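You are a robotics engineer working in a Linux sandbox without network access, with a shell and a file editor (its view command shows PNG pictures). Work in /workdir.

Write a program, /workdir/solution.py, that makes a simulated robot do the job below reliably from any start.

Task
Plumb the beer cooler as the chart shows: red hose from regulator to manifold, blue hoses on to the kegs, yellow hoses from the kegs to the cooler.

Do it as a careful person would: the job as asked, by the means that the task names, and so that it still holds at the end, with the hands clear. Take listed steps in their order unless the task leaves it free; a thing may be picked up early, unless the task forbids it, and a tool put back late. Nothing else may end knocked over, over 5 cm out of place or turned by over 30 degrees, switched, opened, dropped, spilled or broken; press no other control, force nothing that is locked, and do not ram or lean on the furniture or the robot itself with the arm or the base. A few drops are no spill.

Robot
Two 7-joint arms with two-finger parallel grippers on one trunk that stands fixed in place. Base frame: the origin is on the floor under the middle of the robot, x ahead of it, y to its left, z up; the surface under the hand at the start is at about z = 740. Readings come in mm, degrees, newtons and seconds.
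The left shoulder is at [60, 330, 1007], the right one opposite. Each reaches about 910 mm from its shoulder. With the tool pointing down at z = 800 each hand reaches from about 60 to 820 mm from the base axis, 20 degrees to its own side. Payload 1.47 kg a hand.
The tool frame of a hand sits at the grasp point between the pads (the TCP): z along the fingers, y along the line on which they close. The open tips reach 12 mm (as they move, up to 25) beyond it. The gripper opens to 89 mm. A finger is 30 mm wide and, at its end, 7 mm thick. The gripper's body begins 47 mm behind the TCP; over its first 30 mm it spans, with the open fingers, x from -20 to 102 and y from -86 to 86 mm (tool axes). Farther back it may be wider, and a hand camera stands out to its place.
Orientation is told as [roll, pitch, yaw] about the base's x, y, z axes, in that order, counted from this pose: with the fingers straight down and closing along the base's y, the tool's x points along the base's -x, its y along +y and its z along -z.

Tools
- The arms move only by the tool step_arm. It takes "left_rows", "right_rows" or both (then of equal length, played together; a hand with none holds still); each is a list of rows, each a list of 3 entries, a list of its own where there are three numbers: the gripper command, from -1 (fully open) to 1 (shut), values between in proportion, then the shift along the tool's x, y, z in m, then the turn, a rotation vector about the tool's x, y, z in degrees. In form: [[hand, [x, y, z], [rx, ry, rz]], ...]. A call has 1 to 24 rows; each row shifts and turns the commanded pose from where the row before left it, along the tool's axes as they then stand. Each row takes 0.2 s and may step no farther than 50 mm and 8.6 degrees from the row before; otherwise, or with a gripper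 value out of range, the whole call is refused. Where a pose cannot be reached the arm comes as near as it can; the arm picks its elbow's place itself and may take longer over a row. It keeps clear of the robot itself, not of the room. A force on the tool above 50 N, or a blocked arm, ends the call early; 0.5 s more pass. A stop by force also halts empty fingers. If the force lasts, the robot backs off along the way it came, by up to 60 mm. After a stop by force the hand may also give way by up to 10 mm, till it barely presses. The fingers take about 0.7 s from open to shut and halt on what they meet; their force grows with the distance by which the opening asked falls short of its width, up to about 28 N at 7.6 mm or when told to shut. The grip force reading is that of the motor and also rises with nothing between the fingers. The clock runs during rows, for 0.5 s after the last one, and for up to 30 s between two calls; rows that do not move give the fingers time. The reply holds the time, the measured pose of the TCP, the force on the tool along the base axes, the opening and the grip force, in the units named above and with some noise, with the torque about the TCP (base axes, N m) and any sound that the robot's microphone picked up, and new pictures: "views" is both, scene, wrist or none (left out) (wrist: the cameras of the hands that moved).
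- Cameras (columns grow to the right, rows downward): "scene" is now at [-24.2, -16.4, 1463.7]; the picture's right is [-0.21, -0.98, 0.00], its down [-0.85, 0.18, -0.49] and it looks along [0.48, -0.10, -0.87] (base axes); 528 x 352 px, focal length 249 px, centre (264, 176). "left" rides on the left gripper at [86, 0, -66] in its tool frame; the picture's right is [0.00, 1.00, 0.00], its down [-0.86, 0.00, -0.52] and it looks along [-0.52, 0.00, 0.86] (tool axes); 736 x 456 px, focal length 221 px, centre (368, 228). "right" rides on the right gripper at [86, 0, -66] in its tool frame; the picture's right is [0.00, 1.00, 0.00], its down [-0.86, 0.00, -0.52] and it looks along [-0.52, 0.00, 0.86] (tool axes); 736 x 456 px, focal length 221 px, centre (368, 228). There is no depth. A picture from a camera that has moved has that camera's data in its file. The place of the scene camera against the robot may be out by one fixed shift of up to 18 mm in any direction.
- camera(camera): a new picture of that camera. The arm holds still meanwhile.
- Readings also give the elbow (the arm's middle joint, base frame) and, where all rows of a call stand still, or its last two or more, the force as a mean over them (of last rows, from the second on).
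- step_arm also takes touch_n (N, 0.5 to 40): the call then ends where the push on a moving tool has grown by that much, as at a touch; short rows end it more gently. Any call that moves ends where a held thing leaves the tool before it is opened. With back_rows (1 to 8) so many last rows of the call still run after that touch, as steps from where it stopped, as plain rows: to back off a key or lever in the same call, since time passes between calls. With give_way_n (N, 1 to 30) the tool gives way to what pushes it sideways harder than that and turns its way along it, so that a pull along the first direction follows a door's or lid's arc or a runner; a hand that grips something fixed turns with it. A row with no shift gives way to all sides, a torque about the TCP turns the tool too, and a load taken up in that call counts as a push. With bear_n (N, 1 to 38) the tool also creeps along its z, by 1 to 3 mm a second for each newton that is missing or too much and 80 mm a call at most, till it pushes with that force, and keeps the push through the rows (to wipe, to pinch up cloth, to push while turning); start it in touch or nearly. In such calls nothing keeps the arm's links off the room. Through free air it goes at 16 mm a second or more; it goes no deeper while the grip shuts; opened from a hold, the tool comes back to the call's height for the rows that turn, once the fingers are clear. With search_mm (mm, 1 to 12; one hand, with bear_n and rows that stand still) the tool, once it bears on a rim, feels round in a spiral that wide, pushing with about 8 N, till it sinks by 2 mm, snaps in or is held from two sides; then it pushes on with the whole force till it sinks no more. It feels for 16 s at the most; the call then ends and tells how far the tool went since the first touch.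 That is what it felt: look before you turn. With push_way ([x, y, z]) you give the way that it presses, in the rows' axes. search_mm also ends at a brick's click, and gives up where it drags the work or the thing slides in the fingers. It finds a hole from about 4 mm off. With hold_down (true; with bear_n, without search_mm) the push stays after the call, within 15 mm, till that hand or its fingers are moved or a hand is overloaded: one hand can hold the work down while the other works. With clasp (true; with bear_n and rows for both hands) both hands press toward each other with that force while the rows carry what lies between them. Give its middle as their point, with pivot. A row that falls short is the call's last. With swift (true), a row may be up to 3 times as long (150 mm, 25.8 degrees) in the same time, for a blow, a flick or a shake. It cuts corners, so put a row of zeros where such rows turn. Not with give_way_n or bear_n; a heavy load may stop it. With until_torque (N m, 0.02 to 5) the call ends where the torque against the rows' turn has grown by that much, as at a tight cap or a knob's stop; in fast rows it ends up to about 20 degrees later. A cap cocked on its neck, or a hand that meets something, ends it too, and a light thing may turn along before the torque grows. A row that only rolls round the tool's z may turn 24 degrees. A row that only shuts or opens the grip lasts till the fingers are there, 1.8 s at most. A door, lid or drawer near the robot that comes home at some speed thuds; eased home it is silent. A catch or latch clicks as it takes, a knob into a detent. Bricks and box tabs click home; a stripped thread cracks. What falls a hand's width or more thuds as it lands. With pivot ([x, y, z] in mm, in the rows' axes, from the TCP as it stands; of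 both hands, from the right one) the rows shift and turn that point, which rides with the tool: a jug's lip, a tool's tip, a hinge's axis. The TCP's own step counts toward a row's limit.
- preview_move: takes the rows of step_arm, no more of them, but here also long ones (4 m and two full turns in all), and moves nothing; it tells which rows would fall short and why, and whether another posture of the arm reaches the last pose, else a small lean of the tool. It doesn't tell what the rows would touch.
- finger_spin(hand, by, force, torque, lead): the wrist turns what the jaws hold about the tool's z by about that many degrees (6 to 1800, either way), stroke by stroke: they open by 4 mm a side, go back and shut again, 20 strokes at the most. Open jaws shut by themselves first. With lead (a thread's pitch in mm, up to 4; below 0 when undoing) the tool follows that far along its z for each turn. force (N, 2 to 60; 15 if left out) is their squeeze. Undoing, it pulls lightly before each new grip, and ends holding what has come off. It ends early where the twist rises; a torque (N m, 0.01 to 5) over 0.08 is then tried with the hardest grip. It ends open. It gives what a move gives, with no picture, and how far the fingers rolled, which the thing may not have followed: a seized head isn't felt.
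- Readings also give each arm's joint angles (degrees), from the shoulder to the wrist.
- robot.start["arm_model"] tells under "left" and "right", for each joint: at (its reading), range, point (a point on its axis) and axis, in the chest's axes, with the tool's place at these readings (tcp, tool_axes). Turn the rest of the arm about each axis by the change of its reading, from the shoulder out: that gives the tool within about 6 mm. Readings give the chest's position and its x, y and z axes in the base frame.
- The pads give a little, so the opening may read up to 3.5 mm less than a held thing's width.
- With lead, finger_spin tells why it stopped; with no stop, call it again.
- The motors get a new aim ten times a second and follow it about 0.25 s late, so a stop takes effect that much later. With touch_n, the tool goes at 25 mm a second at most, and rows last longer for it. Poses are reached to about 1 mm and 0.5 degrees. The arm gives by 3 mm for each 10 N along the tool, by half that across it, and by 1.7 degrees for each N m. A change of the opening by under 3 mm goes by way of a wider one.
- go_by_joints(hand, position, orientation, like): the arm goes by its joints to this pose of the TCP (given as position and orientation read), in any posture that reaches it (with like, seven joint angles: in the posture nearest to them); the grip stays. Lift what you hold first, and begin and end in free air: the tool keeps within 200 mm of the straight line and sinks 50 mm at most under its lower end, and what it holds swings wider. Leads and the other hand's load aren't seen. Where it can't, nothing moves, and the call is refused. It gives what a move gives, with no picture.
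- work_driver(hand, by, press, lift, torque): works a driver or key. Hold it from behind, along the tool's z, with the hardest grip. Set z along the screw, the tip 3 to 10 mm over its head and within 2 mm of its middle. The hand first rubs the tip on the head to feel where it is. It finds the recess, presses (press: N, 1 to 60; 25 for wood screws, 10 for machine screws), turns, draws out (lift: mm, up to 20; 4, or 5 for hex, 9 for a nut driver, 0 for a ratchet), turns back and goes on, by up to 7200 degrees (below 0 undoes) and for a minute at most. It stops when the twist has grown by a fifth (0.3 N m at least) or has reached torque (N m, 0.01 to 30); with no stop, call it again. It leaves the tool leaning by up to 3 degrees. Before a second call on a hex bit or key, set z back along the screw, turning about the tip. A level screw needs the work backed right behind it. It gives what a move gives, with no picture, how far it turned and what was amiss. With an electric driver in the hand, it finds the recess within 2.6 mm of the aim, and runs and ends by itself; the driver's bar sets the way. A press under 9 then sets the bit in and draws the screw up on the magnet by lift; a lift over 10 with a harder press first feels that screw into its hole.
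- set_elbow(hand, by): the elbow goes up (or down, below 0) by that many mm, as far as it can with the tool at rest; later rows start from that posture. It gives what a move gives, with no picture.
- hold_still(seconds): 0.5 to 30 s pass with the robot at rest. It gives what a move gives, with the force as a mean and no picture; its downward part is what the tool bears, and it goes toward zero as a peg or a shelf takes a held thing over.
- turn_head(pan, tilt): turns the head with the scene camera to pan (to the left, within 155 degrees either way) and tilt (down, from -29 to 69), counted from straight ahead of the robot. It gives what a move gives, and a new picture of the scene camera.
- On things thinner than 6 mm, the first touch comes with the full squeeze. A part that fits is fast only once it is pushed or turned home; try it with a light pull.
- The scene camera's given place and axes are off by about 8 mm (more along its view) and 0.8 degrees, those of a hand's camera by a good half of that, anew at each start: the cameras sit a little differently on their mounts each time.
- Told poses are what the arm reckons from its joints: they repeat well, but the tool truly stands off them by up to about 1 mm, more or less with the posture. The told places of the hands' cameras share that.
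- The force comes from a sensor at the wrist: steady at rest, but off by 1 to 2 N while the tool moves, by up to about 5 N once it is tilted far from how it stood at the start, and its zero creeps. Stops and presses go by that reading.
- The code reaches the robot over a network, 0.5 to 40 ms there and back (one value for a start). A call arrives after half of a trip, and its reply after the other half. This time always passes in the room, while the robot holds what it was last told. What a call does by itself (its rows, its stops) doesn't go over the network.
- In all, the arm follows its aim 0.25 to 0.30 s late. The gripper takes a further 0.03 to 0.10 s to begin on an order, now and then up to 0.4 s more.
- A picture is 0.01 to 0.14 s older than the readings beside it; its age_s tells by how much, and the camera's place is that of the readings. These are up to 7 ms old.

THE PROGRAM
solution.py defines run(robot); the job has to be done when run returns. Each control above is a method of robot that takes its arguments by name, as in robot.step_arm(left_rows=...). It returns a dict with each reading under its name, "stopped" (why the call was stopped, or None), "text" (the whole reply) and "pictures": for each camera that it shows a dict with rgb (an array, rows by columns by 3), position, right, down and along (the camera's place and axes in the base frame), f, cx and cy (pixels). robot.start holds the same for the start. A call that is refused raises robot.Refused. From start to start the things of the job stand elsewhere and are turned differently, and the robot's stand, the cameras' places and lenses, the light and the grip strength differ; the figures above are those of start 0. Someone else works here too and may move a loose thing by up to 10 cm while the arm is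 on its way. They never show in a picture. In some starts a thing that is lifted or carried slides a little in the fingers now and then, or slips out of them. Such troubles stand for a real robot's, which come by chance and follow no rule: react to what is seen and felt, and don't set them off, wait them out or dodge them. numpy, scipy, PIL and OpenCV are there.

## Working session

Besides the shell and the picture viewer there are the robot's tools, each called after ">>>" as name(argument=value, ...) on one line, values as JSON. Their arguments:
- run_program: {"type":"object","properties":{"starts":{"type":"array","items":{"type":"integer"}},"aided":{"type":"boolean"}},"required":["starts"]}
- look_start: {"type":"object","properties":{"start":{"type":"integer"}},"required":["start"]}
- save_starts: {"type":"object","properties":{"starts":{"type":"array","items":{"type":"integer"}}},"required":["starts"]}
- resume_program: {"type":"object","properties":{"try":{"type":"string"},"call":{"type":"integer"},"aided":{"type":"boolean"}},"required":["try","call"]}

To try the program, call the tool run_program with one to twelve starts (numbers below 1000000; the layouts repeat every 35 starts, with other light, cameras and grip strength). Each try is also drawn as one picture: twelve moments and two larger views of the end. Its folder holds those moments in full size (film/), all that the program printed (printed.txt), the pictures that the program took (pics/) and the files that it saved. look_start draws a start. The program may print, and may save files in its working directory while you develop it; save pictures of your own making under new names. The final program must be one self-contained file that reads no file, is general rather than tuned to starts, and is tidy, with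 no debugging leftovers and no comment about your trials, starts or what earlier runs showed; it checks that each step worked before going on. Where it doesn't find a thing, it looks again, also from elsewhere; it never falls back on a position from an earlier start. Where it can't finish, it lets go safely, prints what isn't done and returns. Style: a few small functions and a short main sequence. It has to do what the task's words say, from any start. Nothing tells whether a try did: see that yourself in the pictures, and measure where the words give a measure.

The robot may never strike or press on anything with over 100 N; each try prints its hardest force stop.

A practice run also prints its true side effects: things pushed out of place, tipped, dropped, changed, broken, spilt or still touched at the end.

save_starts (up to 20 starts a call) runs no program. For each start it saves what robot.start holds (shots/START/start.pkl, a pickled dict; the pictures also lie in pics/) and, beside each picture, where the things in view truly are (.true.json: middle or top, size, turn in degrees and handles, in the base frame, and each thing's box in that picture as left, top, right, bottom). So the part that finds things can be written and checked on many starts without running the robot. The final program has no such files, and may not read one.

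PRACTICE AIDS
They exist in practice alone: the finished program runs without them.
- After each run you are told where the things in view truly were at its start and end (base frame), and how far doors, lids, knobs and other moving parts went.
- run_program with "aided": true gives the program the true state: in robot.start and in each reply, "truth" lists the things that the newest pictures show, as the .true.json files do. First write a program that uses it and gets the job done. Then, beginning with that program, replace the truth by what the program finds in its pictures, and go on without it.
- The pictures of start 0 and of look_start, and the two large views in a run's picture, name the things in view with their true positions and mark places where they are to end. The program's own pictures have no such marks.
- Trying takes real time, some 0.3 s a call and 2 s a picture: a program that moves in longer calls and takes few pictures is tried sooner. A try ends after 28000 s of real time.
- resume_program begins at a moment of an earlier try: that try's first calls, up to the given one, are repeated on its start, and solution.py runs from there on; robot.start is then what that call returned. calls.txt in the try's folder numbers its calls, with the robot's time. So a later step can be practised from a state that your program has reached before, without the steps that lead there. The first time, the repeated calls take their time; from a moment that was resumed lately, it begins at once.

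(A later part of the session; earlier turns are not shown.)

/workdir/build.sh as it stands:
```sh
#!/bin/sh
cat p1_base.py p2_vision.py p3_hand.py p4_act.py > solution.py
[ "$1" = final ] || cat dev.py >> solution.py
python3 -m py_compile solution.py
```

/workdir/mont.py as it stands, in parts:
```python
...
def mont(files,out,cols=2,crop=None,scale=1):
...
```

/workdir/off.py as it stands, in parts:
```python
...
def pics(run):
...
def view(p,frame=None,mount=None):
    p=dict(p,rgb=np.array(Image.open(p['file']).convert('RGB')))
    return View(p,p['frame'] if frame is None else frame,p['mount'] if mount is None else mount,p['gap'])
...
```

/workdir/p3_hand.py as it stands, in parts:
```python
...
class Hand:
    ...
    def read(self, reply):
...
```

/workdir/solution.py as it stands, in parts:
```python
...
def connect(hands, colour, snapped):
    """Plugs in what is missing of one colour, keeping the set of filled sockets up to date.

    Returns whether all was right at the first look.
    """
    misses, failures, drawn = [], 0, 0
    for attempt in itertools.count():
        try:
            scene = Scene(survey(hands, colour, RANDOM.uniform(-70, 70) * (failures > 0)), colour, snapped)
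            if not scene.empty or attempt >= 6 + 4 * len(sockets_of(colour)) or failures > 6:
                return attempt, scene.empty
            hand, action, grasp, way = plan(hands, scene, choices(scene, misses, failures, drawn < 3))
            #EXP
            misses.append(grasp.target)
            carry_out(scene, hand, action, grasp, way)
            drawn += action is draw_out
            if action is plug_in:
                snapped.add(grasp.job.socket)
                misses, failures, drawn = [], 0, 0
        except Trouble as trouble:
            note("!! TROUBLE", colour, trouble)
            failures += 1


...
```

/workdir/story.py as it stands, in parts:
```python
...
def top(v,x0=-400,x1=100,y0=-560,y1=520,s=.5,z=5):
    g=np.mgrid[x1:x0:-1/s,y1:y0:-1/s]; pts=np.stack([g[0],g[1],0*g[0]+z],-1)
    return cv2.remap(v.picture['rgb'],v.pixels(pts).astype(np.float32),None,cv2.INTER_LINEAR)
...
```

View /workdir/v/m.png

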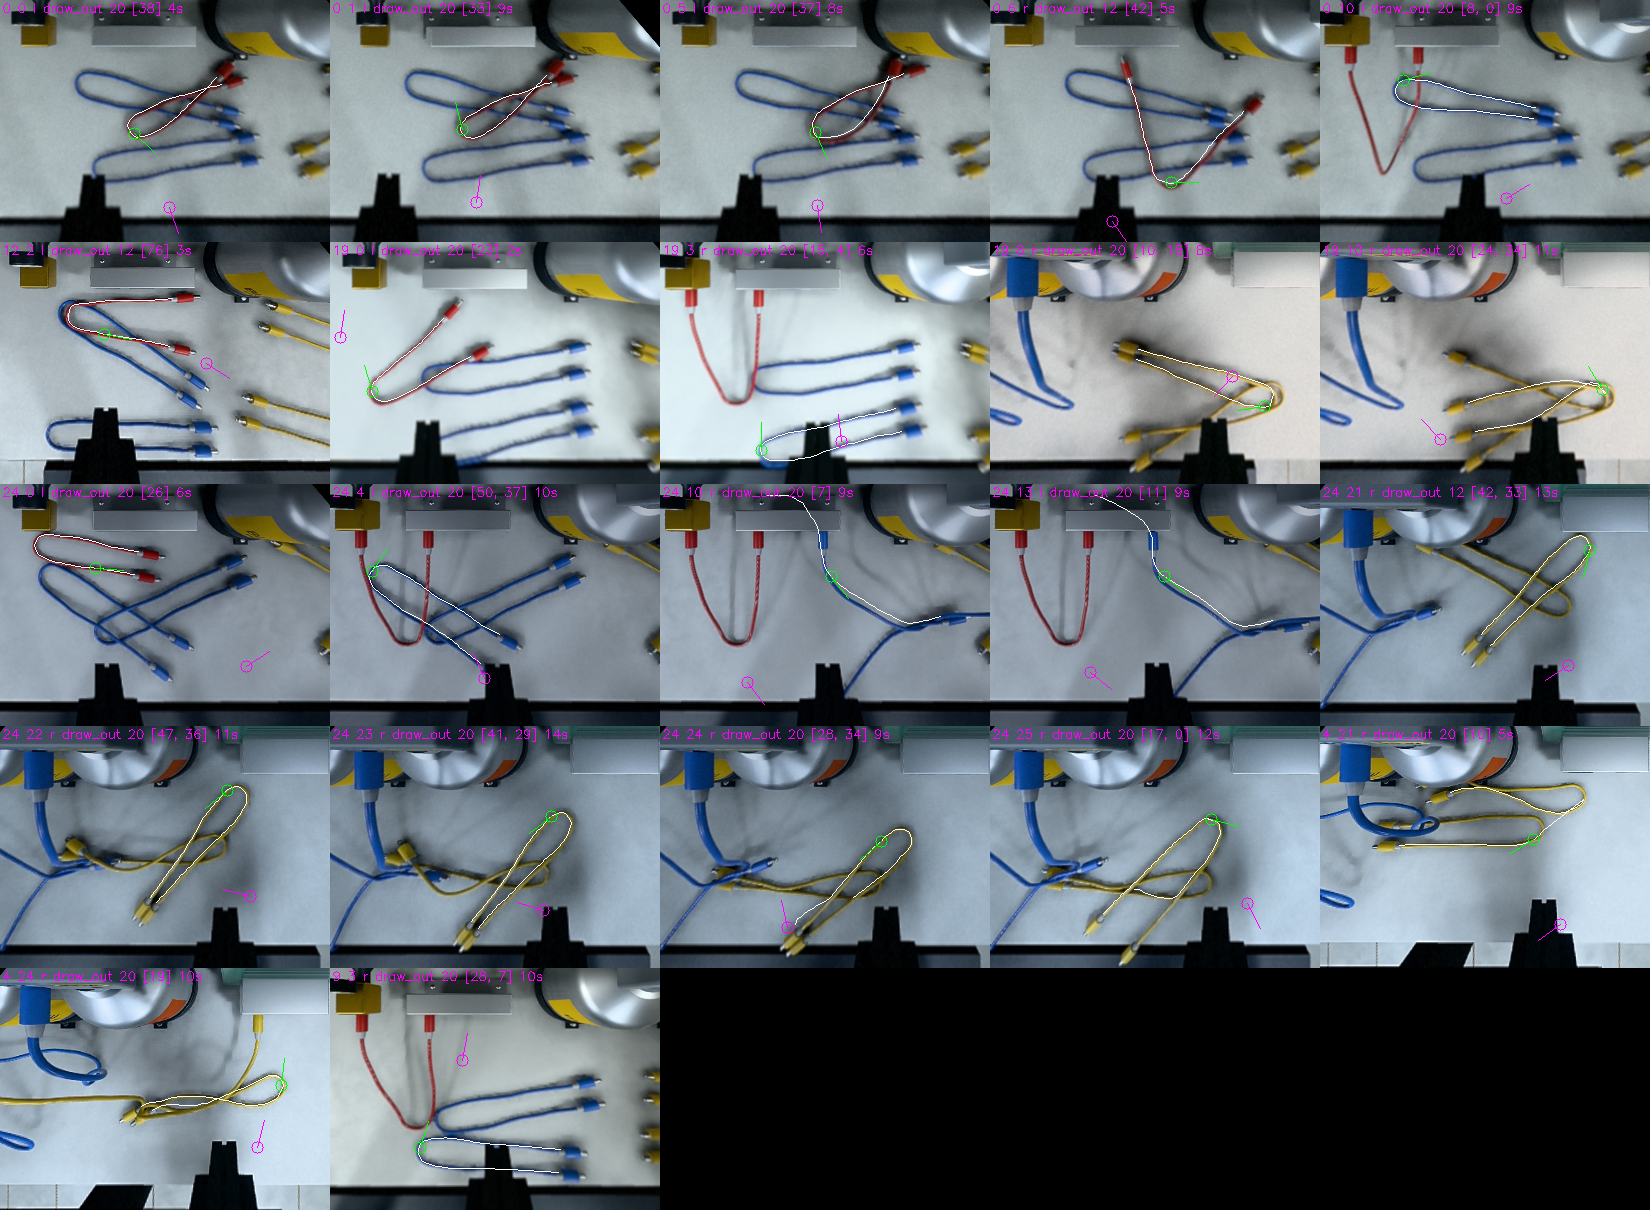

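```bash
cd /workdir && cat tr.py story.py t_plan.py seg.py
```

```text
import sys,glob,re
for d in sorted(glob.glob(f'/workdir/runs/{sys.argv[1]}*')):
    L=open(d+'/log.txt').read().split('SURVEY')[1:]; out=[]
    for k,t in enumerate(L):
        m=re.search(r'\n== (\w+) \w+ (.*?) (INSERT|DRAG|LIFT) <[^>]*> (\S+)',t); tr=re.search(r'TROUBLE \w+ (.*)',t)
        s=f'{k}{t.split()[0][0]}'+('' if not m else ('I' if m[3]=='INSERT' else 'L' if m[3]=='LIFT' else 'D' if m[4][0]=='1' else 'H')+('~' if m[3]=='INSERT' and 'uncurled False' in t else ''))
        if tr: s+='('+next((v for a,v in {'under':'under','do not hold':'hold','snap':'snap','no plug':'none','apart':'apart','no longer':'gone'}.items() if a in tr[1]),tr[1][:50])+')'
        if 'pop' in t: s+='POP'
        if 'thud' in t: s+='THUD'
        if re.search(r'STOP.*(limit|blocked|overload)',t): s+='FORCE'
        out.append(s)
    print(d.split('/')[-1],*out)
from off import *
import re
def top(v,x0=-400,x1=100,y0=-560,y1=520,s=.5,z=5):
    g=np.mgrid[x1:x0:-1/s,y1:y0:-1/s]; pts=np.stack([g[0],g[1],0*g[0]+z],-1)
    return cv2.remap(v.picture['rgb'],v.pixels(pts).astype(np.float32),None,cv2.INTER_LINEAR)
if __name__=='__main__':
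    run=sys.argv[1]; P=pics(run); L=open(f'runs/{run}/log.txt').read().split('SURVEY')[1:]
    sel=[int(a) for a in sys.argv[2:]] or range(len(L)); ims=[]; s=.55 if len(sel)>9 else .75 if len(sel)>4 else 1.1
    for k in sel:
        t=L[k]; ns=[int(n) for n in re.findall(r'V(\d+)',t.split('\n')[0])]
        if not sys.argv[2:] and k and '\n==' not in L[k-1] and '\n==' not in t and t.split()[0]==L[k-1].split()[0]: continue
        y1=80 if 'yellow' in t[:10] else 440
        im=top(view(P[ns[0]]),y1=y1,y0=y1-660,s=s).copy(); px=lambda x,y:(int((y1-y)*s),int((100-x)*s))
        m=re.search(r'\n== (\w+) \w+ (.*?) (INSERT|DRAG|LIFT) <(\S+) (\S+)',t); lab=f'{k} #{ns[0]}'
        if m: cv2.circle(im,px(float(m[4]),float(m[5])),int(20*s),(0,255,0),1); lab+=f' {m[1][0]} {m[2]} {m[3]}'
        cv2.putText(im,lab,(2,12),0,.42,(255,0,255),1); m=re.search(r'TROUBLE \w+ (.*)',t)
        if m: cv2.putText(im,m[1][:40],(2,im.shape[0]-5),0,.42,(255,255,0),1)
        ims.append(im)
    mont(ims,'v/m.png',4 if s<.6 else 3 if s<1 else 2)
from off import *
from multiprocessing import Pool
cv2.setNumThreads(1)
exec(open('p3_hand.py').read()+open('p4_act.py').read())
V=len(sys.argv)>2 and sys.argv[2].isdigit() and len(sys.argv)==3
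def note(*a):
    if V: print(*[place_of(x) if isinstance(x,np.ndarray) and x.shape==(4,4) else x for x in a])
from story import top
class R:
    start=pickle.load(open('shots/0/start.pkl','rb'))
    def preview_move(s,**k): return {'text':''}
Hand.park=lambda s:None
def one(a):
    run,k,col,ps,T,pairs=a; vs=[view(p) for p in ps]; t=time.time()
    hands=[Hand(R(),s) for s in ('left','right')]
    for h in hands: h.aim=tool((290,480*h.sign,1030),(0,0,180)); h.last_joint=20; h.reframe(ps[0]['frame'],np.eye(4))
    L=open(f'runs/{run}/log.txt').read().split('SURVEY')[:k+1]
    sc=Scene(vs,col,{m[1] for t_ in L if 'HEARD snap' in t_ and (m:=re.search(r'\n== \w+ \w+ (.*?) INSERT',t_))})
    s=.55; y1=120 if col=='yellow' else 440; im=top(vs[0],y1=y1,y0=y1-600,x0=-360,x1=80,s=s).copy(); px=lambda p:(int((y1-p[1])*s),int((80-p[0])*s))
    try:
        h,act,g,way=plan(hands,sc,choices(sc,[],0,True)); spot=None if act is plug_in else way[-1]; lab=f'{h.side[0]} {act.__name__} {g.opening} {[int(near(sc.other_than(j[0].path),j[0].path,13).sum()) for j in sc.jobs(0) if len(j)>1]}'
        cv2.polylines(im,[np.array([px(p) for p in g.job.path])],False,(255,255,255),1)
        for at,c in ((g.target@g.hold,(0,255,0)),(spot,(255,0,255))):
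            if at is not None: cv2.circle(im,px(place_of(at)),6,c,1); cv2.line(im,px(place_of(at)),px(transform(at,(50,0,0))),c,1)
    except Trouble as e: lab=str(e)
    cv2.putText(im,f'{run[9:]} {k} {lab} {time.time()-t:.0f}s',(2,12),0,.42,(255,0,255),1)
    print(run[9:],k,lab,end=' | ',flush=True)
    return im,'draw_out' not in lab
S=list(surveys([os.path.basename(d) for d in sorted(glob.glob('runs/'+sys.argv[1]+('' if sys.argv[2:] else '*')))]))
if sys.argv[2:]: S=[x for x in S if str(x[1]) in sys.argv[2:]]
else: S=[x for x,y in zip(S,[None]+S) if (y is None or x[4].shape!=y[4].shape or norm(x[4].sum(0)-y[4].sum(0))>6) and (x[4][:,2]<40).sum() in (2,4)]
Rs=Pool(2).map(one,S,1); print(len(Rs)); mont([im for im,plain in Rs if not plain or sys.argv[2:]][:30],'v/m.png',5 if len(Rs)>4 else len(Rs))
import sys
L=open(f'/workdir/runs/{sys.argv[1]}/log.txt').read().split('SURVEY')[1:]
for k in sys.argv[2:]:
    brief=k.endswith('b'); n=0
    for l in ('SURVEY '+k+L[int(k.rstrip('b'))]).split('\n'):
        if l.startswith('  option'):
            n+=1
            if n>3: continue
        if 'preview' in l and 'fall short' in l:
            n+=1
            if n>40: continue
        if brief and l.startswith('   #') and 'STOP' not in l and 'short' not in l.lower(): continue
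        if l.startswith('   #') and ('views' in l and 'gap 0' in l or ' 25' in l[20:50] and '180' in l.replace('179','180') and 'STOP' not in l): continue
        print(l.replace('the force on the tool changed by as much as was asked','touch').replace('stopped in ','').replace('; the commanded pose now lie','')[:210])
```

```bash
cd /workdir && ./build.sh && sed -i 's/^            #EXP/            if action is not draw_out or attempt > 2: return/' solution.py && sed -i 's/^            failures += 1/            failures += 1\n            if failures > 2: return/' solution.py && grep -n "is not draw_out" solution.py && python3 -m py_compile solution.py
```

```text
1035:            if action is not draw_out or attempt > 2: return
```

>>> run_program(starts=[19,24,1,14,28,34], aided=true)

```text
start 19: the program ran to its end; ended at 438 s after 201 calls; force stops 0; side effects: set yellow hose is still touched; picture: runs/012_start19/film.png
truly, at the start (base frame, mm): red hose middle [347.0, 190.0, 746.0]; red hose plug middle [381.0, 67.0, 748.0], turned 9.0 degrees; red hose plug middle [457.0, 118.0, 748.0], turned 47.0 degrees; blue hose middle [339.0, 50.0, 744.0]; blue hose plug middle [342.0, -104.0, 748.0], turned -173.0 degrees; blue hose plug middle [390.0, -105.0, 748.0], turned 175.0 degrees; blue hose middle [222.0, 39.0, 744.0]; blue hose plug middle [240.0, -119.0, 748.0], turned 174.0 degrees; blue hose plug middle [281.0, -108.0, 748.0], turned 53.0 degrees; yellow hose middle [330.0, -377.0, 745.0]; yellow hose plug middle [373.0, -227.0, 748.0], turned -22.0 degrees; yellow hose plug middle [390.0, -230.0, 748.0], turned -18.0 degrees; yellow hose middle [266.0, -393.0, 750.0]; yellow hose plug middle [186.0, -259.0, 749.0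], turned 16.0 degrees; yellow hose plug middle [231.0, -241.0, 748.0], turned 10.0 degrees
truly, at the end (base frame, mm): red hose middle [378.0, 237.0, 744.0]; red hose plug middle [254.0, 163.0, 748.0], turned -29.0 degrees; red hose plug middle [395.0, 102.0, 748.0], turned -6.0 degrees; blue hose middle [330.0, 51.0, 744.0]; blue hose plug middle [341.0, -105.0, 748.0], turned -176.0 degrees; blue hose plug middle [388.0, -100.0, 748.0], turned 141.0 degrees; blue hose middle [222.0, 39.0, 744.0]; blue hose plug middle [240.0, -119.0, 748.0], turned 174.0 degrees; blue hose plug middle [281.0, -108.0, 748.0], turned 53.0 degrees; yellow hose middle [216.0, -434.0, 769.0]; yellow hose plug middle [424.0, -425.0, 748.0], turned 98.0 degrees; yellow hose plug middle [216.0, -305.0, 750.0], turned 163.0 degrees; yellow hose middle [304.0, -362.0, 745.0]; yellow hose plug middle [184.0, -262.0, 750.0], turned -24.0 degrees; yellow hose plug middle [209.0, -239.0, 748.0], turned -144.0 degrees
not done: [None, None, None]

start 24: the program ran to its end; ended at 441 s after 201 calls; force stops 0; side effects: none; picture: runs/012_start24/film.png
truly, at the start (base frame, mm): red hose middle [454.0, 289.0, 744.0]; red hose plug middle [411.0, 172.0, 748.0], turned 108.0 degrees; red hose plug middle [453.0, 165.0, 748.0], turned 155.0 degrees; blue hose middle [355.0, 151.0, 745.0]; blue hose plug middle [404.0, 0.0, 748.0], turned -158.0 degrees; blue hose plug middle [439.0, 18.0, 748.0], turned -155.0 degrees; blue hose middle [355.0, 261.0, 746.0]; blue hose plug middle [241.0, 148.0, 749.0], turned -101.0 degrees; blue hose plug middle [295.0, 112.0, 749.0], turned -81.0 degrees; yellow hose middle [410.0, -221.0, 744.0]; yellow hose plug middle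 [467.0, -73.0, 748.0], turned 16.0 degrees; yellow hose plug middle [497.0, -89.0, 748.0], turned 32.0 degrees; yellow hose middle [393.0, -277.0, 747.0]; yellow hose plug middle [272.0, -176.0, 748.0], turned -93.0 degrees; yellow hose plug middle [293.0, -157.0, 748.0], turned -44.0 degrees
truly, at the end (base frame, mm): red hose middle [192.0, 418.0, 683.0]; red hose plug middle [252.0, 270.0, 748.0], turned -163.0 degrees; blue hose middle [382.0, 194.0, 745.0]; blue hose plug middle [367.0, 40.0, 749.0], turned -92.0 degrees; blue hose plug middle [409.0, 40.0, 748.0], turned -161.0 degrees; yellow hose middle [409.0, -220.0, 744.0]; yellow hose plug middle [468.0, -73.0, 748.0], turned -9.0 degrees; yellow hose plug middle [497.0, -89.0, 748.0], turned 55.0 degrees; yellow hose middle [266.0, -215.0, 744.0]; yellow hose plug middle [230.0, -59.0, 748.0], turned -179.0 degrees; yellow hose plug middle [269.0, -60.0, 748.0], turned 13.0 degrees
not done: [None, None, None]

start 1: the program ran to its end; ended at 494 s after 217 calls; force stops 0; side effects: set blue hose a is still touched; set red hose is still touched; set blue hose is still touched; picture: runs/012_start1/film.png
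truly, at the start (base frame, mm): red hose middle [397.0, 165.0, 746.0]; red hose plug middle [445.0, 52.0, 748.0], turned -147.0 degrees; red hose plug middle [475.0, 68.0, 748.0], turned -151.0 degrees; blue hose middle [366.0, 263.0, 746.0]; blue hose plug middle [273.0, 132.0, 749.0], turned -126.0 degrees; blue hose plug middle [349.0, 100.0, 749.0], turned -52.0 degrees; blue hose middle [297.0, 189.0, 749.0]; blue hose plug middle [323.0, 37.0, 749.0], turned -106.0 degrees; blue hose plug middle [372.0, 54.0, 753.0], turned 119.0 degrees; yellow hose middle [462.0, -204.0, 744.0]; yellow hose plug middle [423.0, -69.0, 748.0], turned 149.0 degrees; yellow hose plug middle [458.0, -46.0, 748.0], turned 63.0 degrees; yellow hose middle [286.0, -275.0, 744.0]; yellow hose plug middle [260.0, -118.0, 748.0], turned 26.0 degrees; yellow hose plug middle [302.0, -117.0, 748.0], turned 126.0 degrees
truly, at the end (base frame, mm): red hose middle [222.0, 106.0, 689.0]; red hose plug middle [366.0, 42.0, 748.0], turned -111.0 degrees; blue hose middle [196.0, -41.0, 744.0]; blue hose plug middle [87.0, -191.0, 748.0], turned -12.0 degrees; blue hose plug middle [236.0, -191.0, 748.0], turned -16.0 degrees; blue hose middle [281.0, 188.0, 745.0]; blue hose plug middle [304.0, 38.0, 750.0], turned -95.0 degrees; blue hose plug middle [371.0, 62.0, 748.0], turned -131.0 degrees; yellow hose middle [346.0, -487.0, 759.0]; yellow hose plug middle [332.0, -330.0, 749.0], turned -178.0 degrees; yellow hose plug middle [493.0, -407.0, 750.0], turned 139.0 degrees; yellow hose middle [285.0, -274.0, 744.0]; yellow hose plug middle [271.0, -119.0, 748.0], turned 174.0 degrees; yellow hose plug middle [293.0, -115.0, 748.0], turned 168.0 degrees
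not done: [None, None, None]

start 14: the program ran to its end; ended at 351 s after 155 calls; force stops 0; side effects: set red hose a is still touched; picture: runs/012_start14/film.png
truly, at the start (base frame, mm): red hose middle [416.0, 279.0, 744.0]; red hose plug middle [468.0, 167.0, 748.0], turned 152.0 degrees; red hose plug middle [503.0, 191.0, 748.0], turned -173.0 degrees; blue hose middle [492.0, 208.0, 746.0]; blue hose plug middle [440.0, 63.0, 748.0], turned 157.0 degrees; blue hose plug middle [480.0, 51.0, 748.0], turned -8.0 degrees; blue hose middle [251.0, 208.0, 743.0]; blue hose plug middle [301.0, 57.0, 748.0], turned -154.0 degrees; blue hose plug middle [339.0, 76.0, 748.0], turned -154.0 degrees; yellow hose middle [411.0, -243.0, 746.0]; yellow hose plug middle [472.0, -93.0, 748.0], turned -27.0 degrees; yellow hose plug middle [505.0, -119.0, 748.0], turned -28.0 degrees; yellow hose middle [396.0, -211.0, 749.0]; yellow hose plug middle [320.0, -72.0, 748.0], turned -150.0 degrees; yellow hose plug middle [357.0, -63.0, 749.0], turned -136.0 degrees
truly, at the end (base frame, mm): red hose middle [333.0, 377.0, 747.0]; red hose plug middle [180.0, 348.0, 711.0], turned -134.0 degrees; red hose plug middle [398.0, 227.0, 748.0], turned 8.0 degrees; blue hose middle [466.0, 239.0, 745.0]; blue hose plug middle [384.0, 107.0, 748.0], turned 138.0 degrees; blue hose plug middle [478.0, 69.0, 748.0], turned 172.0 degrees; blue hose middle [251.0, 207.0, 743.0]; blue hose plug middle [301.0, 57.0, 748.0], turned -154.0 degrees; blue hose plug middle [339.0, 76.0, 748.0], turned -152.0 degrees; yellow hose middle [265.0, -296.0, 666.0]; yellow hose plug middle [237.0, -313.0, 433.0], turned -96.0 degrees; yellow hose plug middle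 [361.0, -151.0, 748.0], turned 3.0 degrees; yellow hose middle [406.0, -236.0, 745.0]; yellow hose plug middle [347.0, -90.0, 748.0], turned 26.0 degrees; yellow hose plug middle [367.0, -87.0, 750.0], turned -31.0 degrees
not done: [None, None, None]

start 28: the program ran to its end; ended at 203 s after 102 calls; force stops 0; side effects: none; picture: runs/012_start28/film.png
truly, at the start (base frame, mm): red hose middle [499.0, 350.0, 744.0]; red hose plug middle [510.0, 226.0, 748.0], turned 16.0 degrees; red hose plug middle [550.0, 237.0, 748.0], turned 130.0 degrees; blue hose middle [540.0, 123.0, 757.0]; blue hose plug middle [531.0, -21.0, 748.0], turned 179.0 degrees; blue hose plug middle [575.0, -20.0, 748.0], turned 1.0 degrees; blue hose middle [395.0, 270.0, 744.0]; blue hose plug middle [335.0, 123.0, 748.0], turned 139.0 degrees; blue hose plug middle [376.0, 113.0, 748.0], turned 22.0 degrees; yellow hose middle [392.0, -145.0, 748.0]; yellow hose plug middle [416.0, 8.0, 749.0], turned -144.0 degrees; yellow hose plug middle [469.0, -8.0, 748.0], turned 151.0 degrees; yellow hose middle [380.0, -238.0, 748.0]; yellow hose plug middle [302.0, -107.0, 750.0], turned -2.0 degrees; yellow hose plug middle [337.0, -87.0, 748.0], turned 25.0 degrees
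truly, at the end (base frame, mm): red hose middle [499.0, 350.0, 744.0]; red hose plug middle [510.0, 226.0, 748.0], turned 16.0 degrees; red hose plug middle [550.0, 237.0, 748.0], turned 130.0 degrees; blue hose middle [540.0, 123.0, 757.0]; blue hose plug middle [531.0, -21.0, 748.0], turned 179.0 degrees; blue hose plug middle [575.0, -20.0, 748.0], turned 1.0 degrees; blue hose middle [395.0, 270.0, 744.0]; blue hose plug middle [335.0, 123.0, 748.0], turned 139.0 degrees; blue hose plug middle [376.0, 113.0, 748.0], turned 22.0 degrees; yellow hose middle [428.0, -183.0, 745.0]; yellow hose plug middle [419.0, -28.0, 750.0], turned -65.0 degrees; yellow hose plug middle [458.0, -30.0, 748.0], turned 167.0 degrees; yellow hose middle [283.0, -174.0, 652.0]; yellow hose plug middle [373.0, 5.0, 748.0], turned 155.0 degrees; yellow hose plug middle [274.0, -194.0, 409.0], turned 147.0 degrees
not done: [None, None, None]

start 34: the program ran to its end; ended at 299 s after 141 calls; force stops 0; side effects: none; picture: runs/012_start34/film.png
truly, at the start (base frame, mm): red hose middle [518.0, 185.0, 744.0]; red hose plug middle [450.0, 84.0, 748.0], turned -18.0 degrees; red hose plug middle [487.0, 63.0, 748.0], turned 129.0 degrees; blue hose middle [463.0, -10.0, 744.0]; blue hose plug middle [505.0, -123.0, 748.0], turned 77.0 degrees; blue hose plug middle [542.0, -143.0, 748.0], turned 110.0 degrees; blue hose middle [333.0, 178.0, 744.0]; blue hose plug middle [311.0, 21.0, 748.0], turned 153.0 degrees; blue hose plug middle [353.0, 21.0, 748.0], turned 37.0 degrees; yellow hose middle [384.0, -315.0, 747.0]; yellow hose plug middle [437.0, -168.0, 748.0], turned -35.0 degrees; yellow hose plug middle [505.0, -216.0, 750.0], turned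 -140.0 degrees; yellow hose middle [373.0, -371.0, 745.0]; yellow hose plug middle [237.0, -253.0, 748.0], turned -170.0 degrees; yellow hose plug middle [440.0, -204.0, 749.0], turned -122.0 degrees
truly, at the end (base frame, mm): red hose middle [518.0, 185.0, 744.0]; red hose plug middle [450.0, 84.0, 748.0], turned -18.0 degrees; red hose plug middle [487.0, 63.0, 748.0], turned 129.0 degrees; blue hose middle [463.0, -10.0, 744.0]; blue hose plug middle [505.0, -123.0, 748.0], turned 77.0 degrees; blue hose plug middle [542.0, -143.0, 748.0], turned 110.0 degrees; blue hose middle [333.0, 178.0, 744.0]; blue hose plug middle [311.0, 21.0, 748.0], turned 153.0 degrees; blue hose plug middle [353.0, 21.0, 748.0], turned 37.0 degrees; yellow hose middle [406.0, -340.0, 746.0]; yellow hose plug middle [432.0, -184.0, 748.0], turned -16.0 degrees; yellow hose plug middle [499.0, -215.0, 749.0], turned -148.0 degrees; yellow hose middle [302.0, -233.0, 744.0]; yellow hose plug middle [336.0, -74.0, 748.0], turned 115.0 degrees; yellow hose plug middle [417.0, -116.0, 748.0], turned -14.0 degrees
not done: [None, None, None]
```

```bash
cd /workdir && python3 tr.py 012 && cat > story2.py <<'E'
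from story import *
import glob,os
ims=[]
for d in sorted(glob.glob(f'runs/{sys.argv[1]}*')):
    run=os.path.basename(d); P=pics(run); L=open(f'runs/{run}/log.txt').read().split('SURVEY')[1:]; s=.42
    for k,t in enumerate(L):
        if not (sys.argv[2] in t or k and sys.argv[2] in L[k-1]): continue
        ns=[int(n) for n in re.findall(r'V(\d+)',t.split('\n')[0])]
        y1=140 if 'yellow' in t[:10] else 480
        im=top(view(P[ns[0]]),y1=y1,y0=y1-660,s=s).copy(); px=lambda x,y:(int((y1-y)*s),int((100-x)*s))
        m=re.search(r'\n== (\w+) \w+ (.*?) (INSERT|DRAG|LIFT) <(\S+) (\S+).*<(\S+) (\S+)',t); lab=f'{run[9:]} {k}'
        if m: cv2.circle(im,px(float(m[4]),float(m[5])),int(20*s),(0,255,0),1); cv2.circle(im,px(float(m[6]),float(m[7])),int(10*s),(255,0,255),1); lab+=f' {m[1][0]} {m[3]}'
        cv2.putText(im,lab,(2,12),0,.42,(255,0,255),1); m=re.search(r'TROUBLE \w+ (.*)',t)
        if m: cv2.putText(im,m[1][:40],(2,im.shape[0]-5),0,.42,(255,255,0),1)
        ims.append(im)
a=int(sys.argv[3]) if sys.argv[3:] else 0
print(len(ims)); mont(ims[a:a+36],'v/m.png',6)
E
OMP_NUM_THREADS=1 python3 story2.py 012 LIFT
```

```text
012_start1 0rL 1r 2bL 3bL 4bL 5b 6yL 7y
012_start14 0rL 1rL 2r 3b 4yL 5y
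012_start19 0rL(under) 1rL 2r 3b 4yL 5yL 6yL 7y
012_start24 0rL(under) 1rL 2r 3bL(under) 4bLTHUD 5b 6yL 7y
012_start28 0r 1b 2yL 3y
012_start34 0r 1b 2yL(under) 3yL(hold) 4yL 5y
34
```

View /workdir/v/m.png

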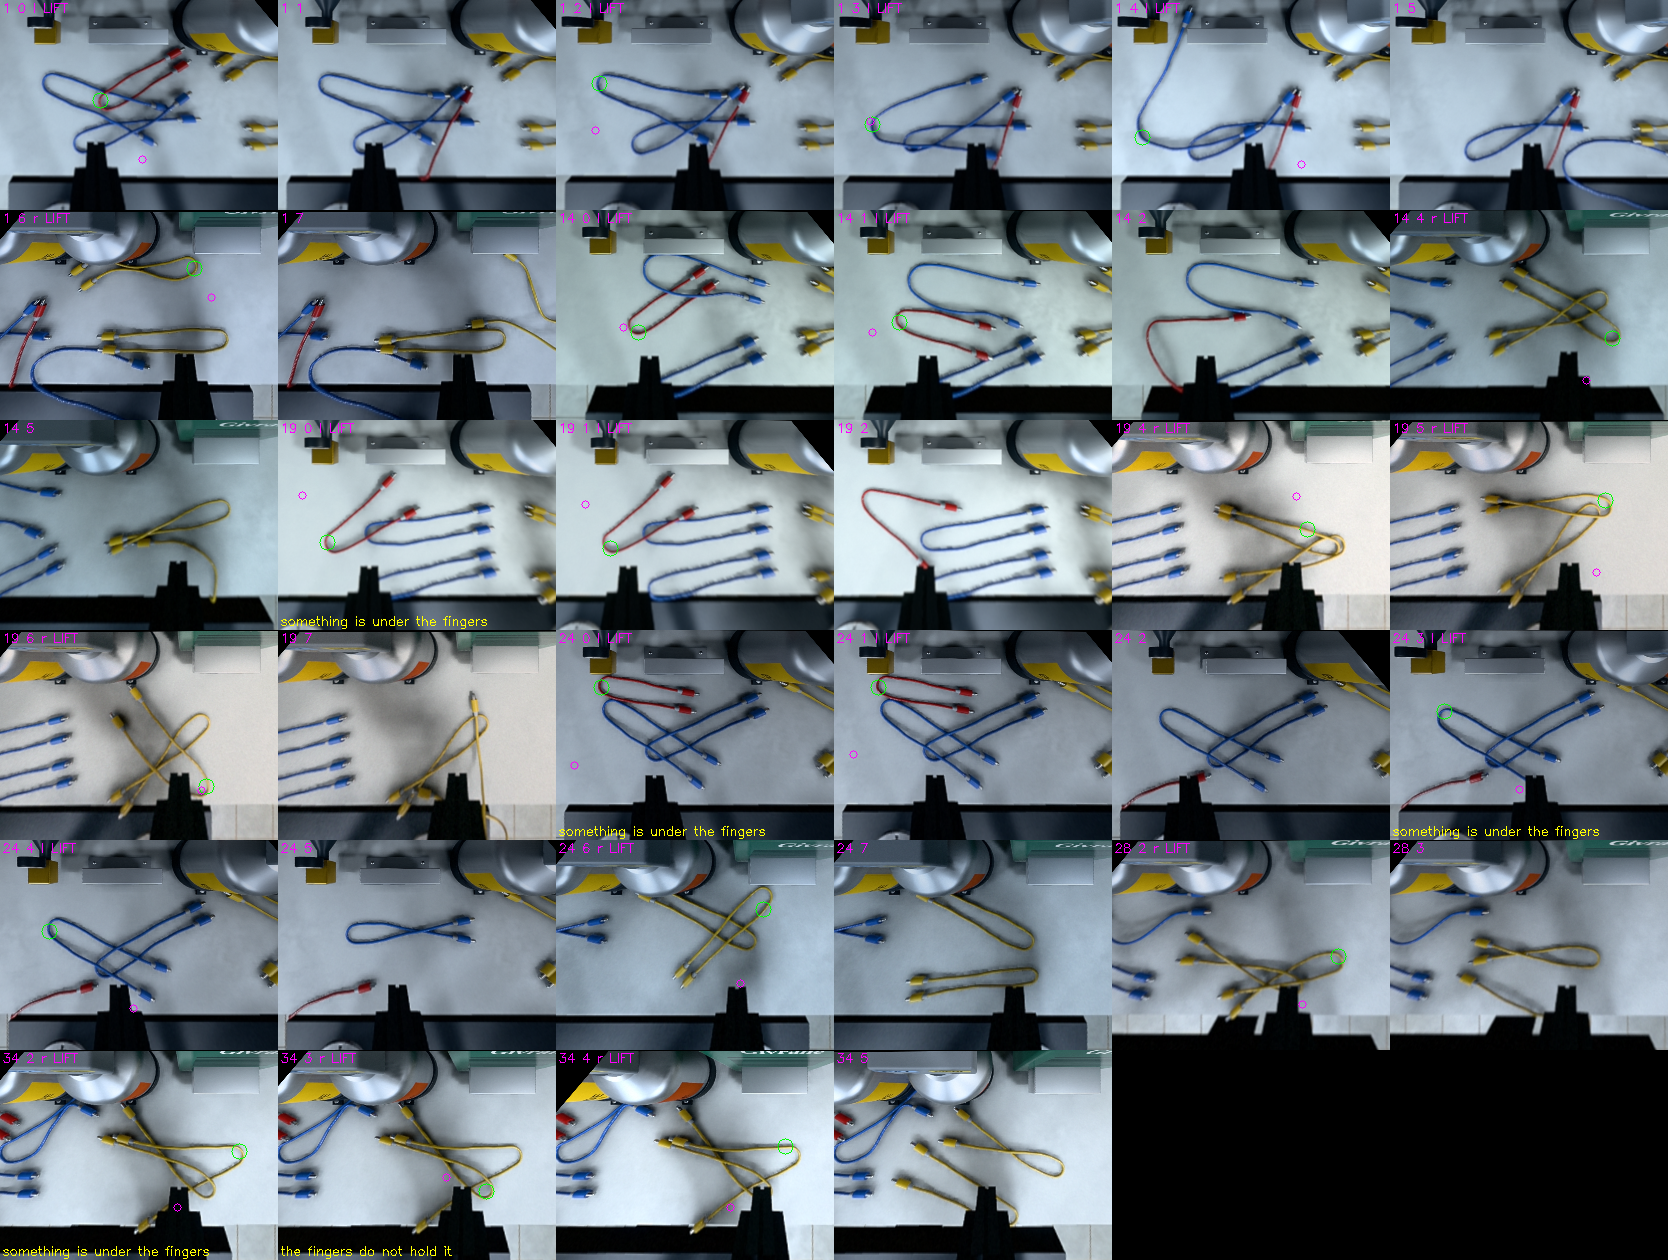

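```bash
cd /workdir && ls runs/012_start24/film | head -20; python3 seg.py 012_start24 6 | cut -c1-150; python3 seg.py 012_start19 4 | cut -c1-150 | grep -v option; ls runs/012_start19/film
```

```text
00_0s.png
01_28s.png
02_50s.png
03_68s.png
04_95s.png
05_121s.png
06_157s.png
07_196s.png
08_248s.png
09_297s.png
10_370s.png
11_441s.png
SURVEY 6 yellow [V161 V163 V165 V167]
 plug yellow <-227.4 -177.8 8.0|0.0 0.0 136.6> mis 0.09 err [-1.43, -0.21, -0.64]
 plug yellow <-206.2 -160.2 8.0|0.0 0.0 136.6> mis 0.09 err [-1.24, -1.69, -0.64]
 plug yellow <-34.7 -75.8 8.0|0.0 0.0 65.7> mis 0.13 err [-1.36, -0.97, -0.64]
 MISSED [-2.46, -88.99, 8.64]
 costs {(0, 1):-1 (0, 2):24 (1, 2):25 (2, 3):45 (1, 3):45 (0, 3):45} [[0 1] [2 3]]
 tangle 37
 tangle 37
 tangle 37
 tangle 34
 tangle 34
  option <-34.7 -370.4 25.0|0.0 0.0 1.6> 20 13.68 20.00 8.62
  option <-40.2 -369.8 25.0|0.0 0.0 -14.1> 20 13.69 20.00 8.38
  option <-34.7 -370.4 25.0|0.0 0.0 1.6> 12 17.67 20.00 7.62
   #168 t364 R 12 <-209.5 -480.0 291.0|0.0 0.0 -179.9> F [0.0, -0.1, -0.1] gap 0.0 J [48, -42, 19]
   #169 t364 R go_by_joints <-209.4 -480.0 291.0|0.0 0.0 -179.8> F [0.1, 0.0, -0.4] gap 0.0 J [52, -42, 22]
   #170 preview left left hand would fall short: row 2, 5, 6 (row 2: the arm is stretched; short by 6.0 mm and 1.0 degrees; another posture of the arm
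   #171 preview right every row is in reach
plan cpu 3.5
== right yellow cooler 1 LIFT <-64.4 -353.8 8.6|0.0 0.0 139.0> 6.00 <0.0 0.0 16.4|0.0 0.0 180.0> 20 37 uncurled False <-242.3 -298.3 58.3|0.0 0.0 -82.
   #172 t370 R 23 <-53.5 -363.4 94.8|-0.0 0.2 -40.9> F [0.1, -0.6, -0.1] gap 0.0 J [92, -75, -89]
close 0.69 moved <0.0 -0.5 0.0|0.0 0.0 -0.0>
   #174 t373 R 2 touch_n <-63.4 -353.6 50.9|0.1 0.1 -41.0> F [-0.4, 0.1, -0.1] gap 0.0 J [89, -83, -88]
   #175 t374 R 1 <-63.4 -353.7 51.0|0.1 0.1 -41.0> F [-0.1, 0.4, -0.3] gap 20.1 J [89, -83, -88]
   #176 t376 R 6 touch_n <-64.2 -352.4 26.0|-0.1 -0.2 -41.0> F [-0.7, -0.1, 3.0] gap 20.1 J [89, -87, -88]
   #177 t377 R 1 <-64.1 -353.2 25.4|-0.1 -0.1 -40.9> F [-0.7, -0.8, 1.8] gap 5.1 J [89, -87, -89]
   #178 t383 R 24 touch_n <-128.8 -354.1 114.4|0.0 -0.2 -40.9> F [-0.3, -0.3, -0.7] gap 5.1 J [81, -70, -86]
   #179 t388 R 24 touch_n <-129.6 -352.9 234.4|-0.1 -0.2 -40.9> F [-0.4, -0.3, -0.8] gap 5.1 J [88, -52, -85]
   #180 t393 R 24 touch_n <-129.4 -353.5 354.3|-0.1 -0.2 -40.9> F [-0.2, -0.1, -1.1] gap 5.1 J [93, -41, -86]
   #181 t396 R 11 touch_n <-129.8 -353.0 408.4|-0.1 -0.2 -40.9> F [-0.3, -0.2, -1.1] gap 5.1 J [96, -38, -87]
   #182 t402 R 24 <-237.9 -101.4 394.9|-0.1 -0.1 -82.8> F [-0.2, 0.0, -0.6] gap 5.1 J [97, -29, -26]
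   #183 t407 R 24 <-242.1 -286.7 129.8|-0.1 0.1 -82.8> F [-0.6, -0.4, -0.3] gap 5.1 J [67, -53, -38]
   #184 t408 R 5 <-242.6 -298.7 58.7|-0.1 0.0 -82.8> F [-0.8, -0.2, 0.8] gap 5.1 J [60, -73, -41]
   #185 t410 R 7 touch_n <-242.6 -298.9 28.6|0.0 0.1 -82.8> F [-0.2, 0.0, -0.4] gap 5.1 J [61, -83, -40]
   #186 t411 R 1 <-242.6 -298.9 28.6|0.0 0.1 -82.8> F [-0.3, 0.1, -0.6] gap 20.1 J [61, -83, -40]
   #187 t414 R 12 touch_n <-242.7 -298.7 89.0|0.0 0.1 -82.8> F [-0.3, -0.3, -0.7] gap 20.1 J [60, -63, -42]
   #188 t416 R 4 <-242.8 -298.6 255.4|0.1 0.1 -82.8> F [-0.1, -0.2, -0.4] gap 20.1 J [72, -34, -40]
   #189 t420 R 15 <-208.9 -480.5 290.4|-0.1 -0.3 -179.7> F [0.0, -0.1, 0.2] gap 0.0 J [39, -41, 11]
   #190 t421 R go_by_joints <-208.8 -480.5 290.8|-0.2 0.0 179.9> F [-0.2, 0.4, -0.4] gap 0.0 J [52, -42, 22]

SURVEY 4 yellow [V111 V113 V115 V117]
 plug yellow <-110.9 -133.1 8.0|0.0 0.0 74.5> mis 0.18 err [-1.4, -0.38, -0.31]
 plug yellow <-125.5 -129.8 8.0|0.0 0.0 66.8> mis 0.18 err [1.21, -0.2, -0.31]
 plug yellow <-268.8 -144.6 8.0|0.0 0.0 103.1> mis 0.13 err [-1.33, -0.79, -0.31]
 plug yellow <-312.3 -162.9 8.0|0.0 0.0 124.9> mis 0.10 err [-0.56, -1.32, -1.31]
 costs {(0, 1):15 (0, 2):14 (0, 3):15 (1, 2):22 (1, 3):23 (2, 3):7} [[0 1] [2 3]]
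 tangle 18
 tangle 18
 tangle 18
 tangle 13
 tangle 13
   #118 preview right every row is in reach
plan cpu 2.0
== right yellow cooler 1 LIFT <-160.3 -324.6 6.2|0.0 0.0 74.9> 6.00 <0.0 0.0 18.8|0.0 0.0 180.0> 20 30 uncurled True <-81.4 -298.1 62.0|0.0 0.0 -90.0>
   #119 t230 R 15 <-163.6 -338.6 94.6|-0.1 0.1 -104.8> F [0.5, 0.2, 0.2] gap 0.0 J [57, -74, -41]
close 0.60 moved <0.0 0.5 0.0|0.0 0.0 -4.0>
   #121 t234 R 2 touch_n <-160.6 -324.2 50.5|-0.2 0.1 -109.0> F [0.6, 0.1, 0.4] gap 0.0 J [59, -83, -35]
   #122 t234 R 1 <-160.6 -324.3 50.5|-0.1 0.1 -109.0> F [0.5, 0.1, 0.3] gap 19.9 J [59, -83, -35]
   #123 t236 R 6 touch_n <-160.2 -324.6 25.3|-0.1 -0.0 -109.0> F [-0.7, 0.1, 3.4] gap 19.5 J [59, -89, -34]
   #124 t238 R 1 <-160.1 -324.7 25.0|-0.1 -0.0 -109.0> F [0.2, 0.8, 2.2] gap 5.2 J [59, -89, -34]
   #125 t243 R 24 touch_n <-161.0 -324.6 144.9|0.0 0.0 -105.4> F [0.2, 0.4, -0.5] gap 5.2 J [61, -64, -38]
   #126 t248 R 24 touch_n <-160.1 -324.1 265.0|0.0 0.0 -105.4> F [0.1, 0.8, -0.5] gap 5.2 J [66, -47, -39]
   #127 t254 R 24 touch_n <-161.2 -324.7 384.3|0.0 0.0 -104.9> F [0.5, 0.5, -0.7] gap 5.2 J [71, -38, -41]
   #128 t257 R 13 touch_n <-160.7 -324.1 449.2|0.0 0.0 -104.9> F [0.4, 0.6, -0.6] gap 5.2 J [74, -36, -44]
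   #129 t262 R 24 <-98.4 -139.2 418.8|0.3 -0.1 -90.2> F [0.4, 0.9, -0.9] gap 5.2 J [92, -45, -43]
   #130 t268 R 24 <-82.9 -287.9 132.8|0.3 -0.1 -90.2> F [0.6, 0.0, -0.1] gap 5.2 J [75, -73, -51]
   #131 t269 R 5 <-81.8 -297.9 62.2|-0.2 0.0 -90.2> F [0.5, 0.4, -0.1] gap 5.2 J [77, -86, -50]
   #132 t271 R 7 touch_n <-81.7 -298.0 29.5|-0.2 0.0 -90.3> F [-0.4, 0.3, 3.5] gap 5.2 J [80, -92, -48]
   #133 t272 R 1 <-81.8 -297.9 27.4|-0.2 0.0 -90.3> F [1.0, 0.7, 0.2] gap 19.9 J [80, -93, -48]
   #134 t275 R 13 touch_n <-81.8 -298.0 87.5|-0.2 0.0 -90.3> F [0.7, 0.4, 0.0] gap 19.9 J [76, -82, -51]
   #135 t277 R 4 <-81.4 -297.6 255.2|0.0 0.0 -90.2> F [0.8, 0.7, 0.0] gap 19.9 J [75, -58, -55]
   #136 t280 R 14 <-209.3 -381.5 289.9|0.2 0.3 -179.7> F [0.9, 0.6, 0.1] gap 0.0 J [34, -40, 8]
   #137 t281 R go_by_joints <-208.8 -381.0 289.8|0.0 0.1 179.8> F [0.8, 0.8, 0.2] gap 0.0 J [52, -42, 22]

00_0s.png
01_29s.png
02_51s.png
03_74s.png
04_98s.png
05_127s.png
06_152s.png
07_195s.png
08_248s.png
09_307s.png
10_368s.png
11_438s.png
```

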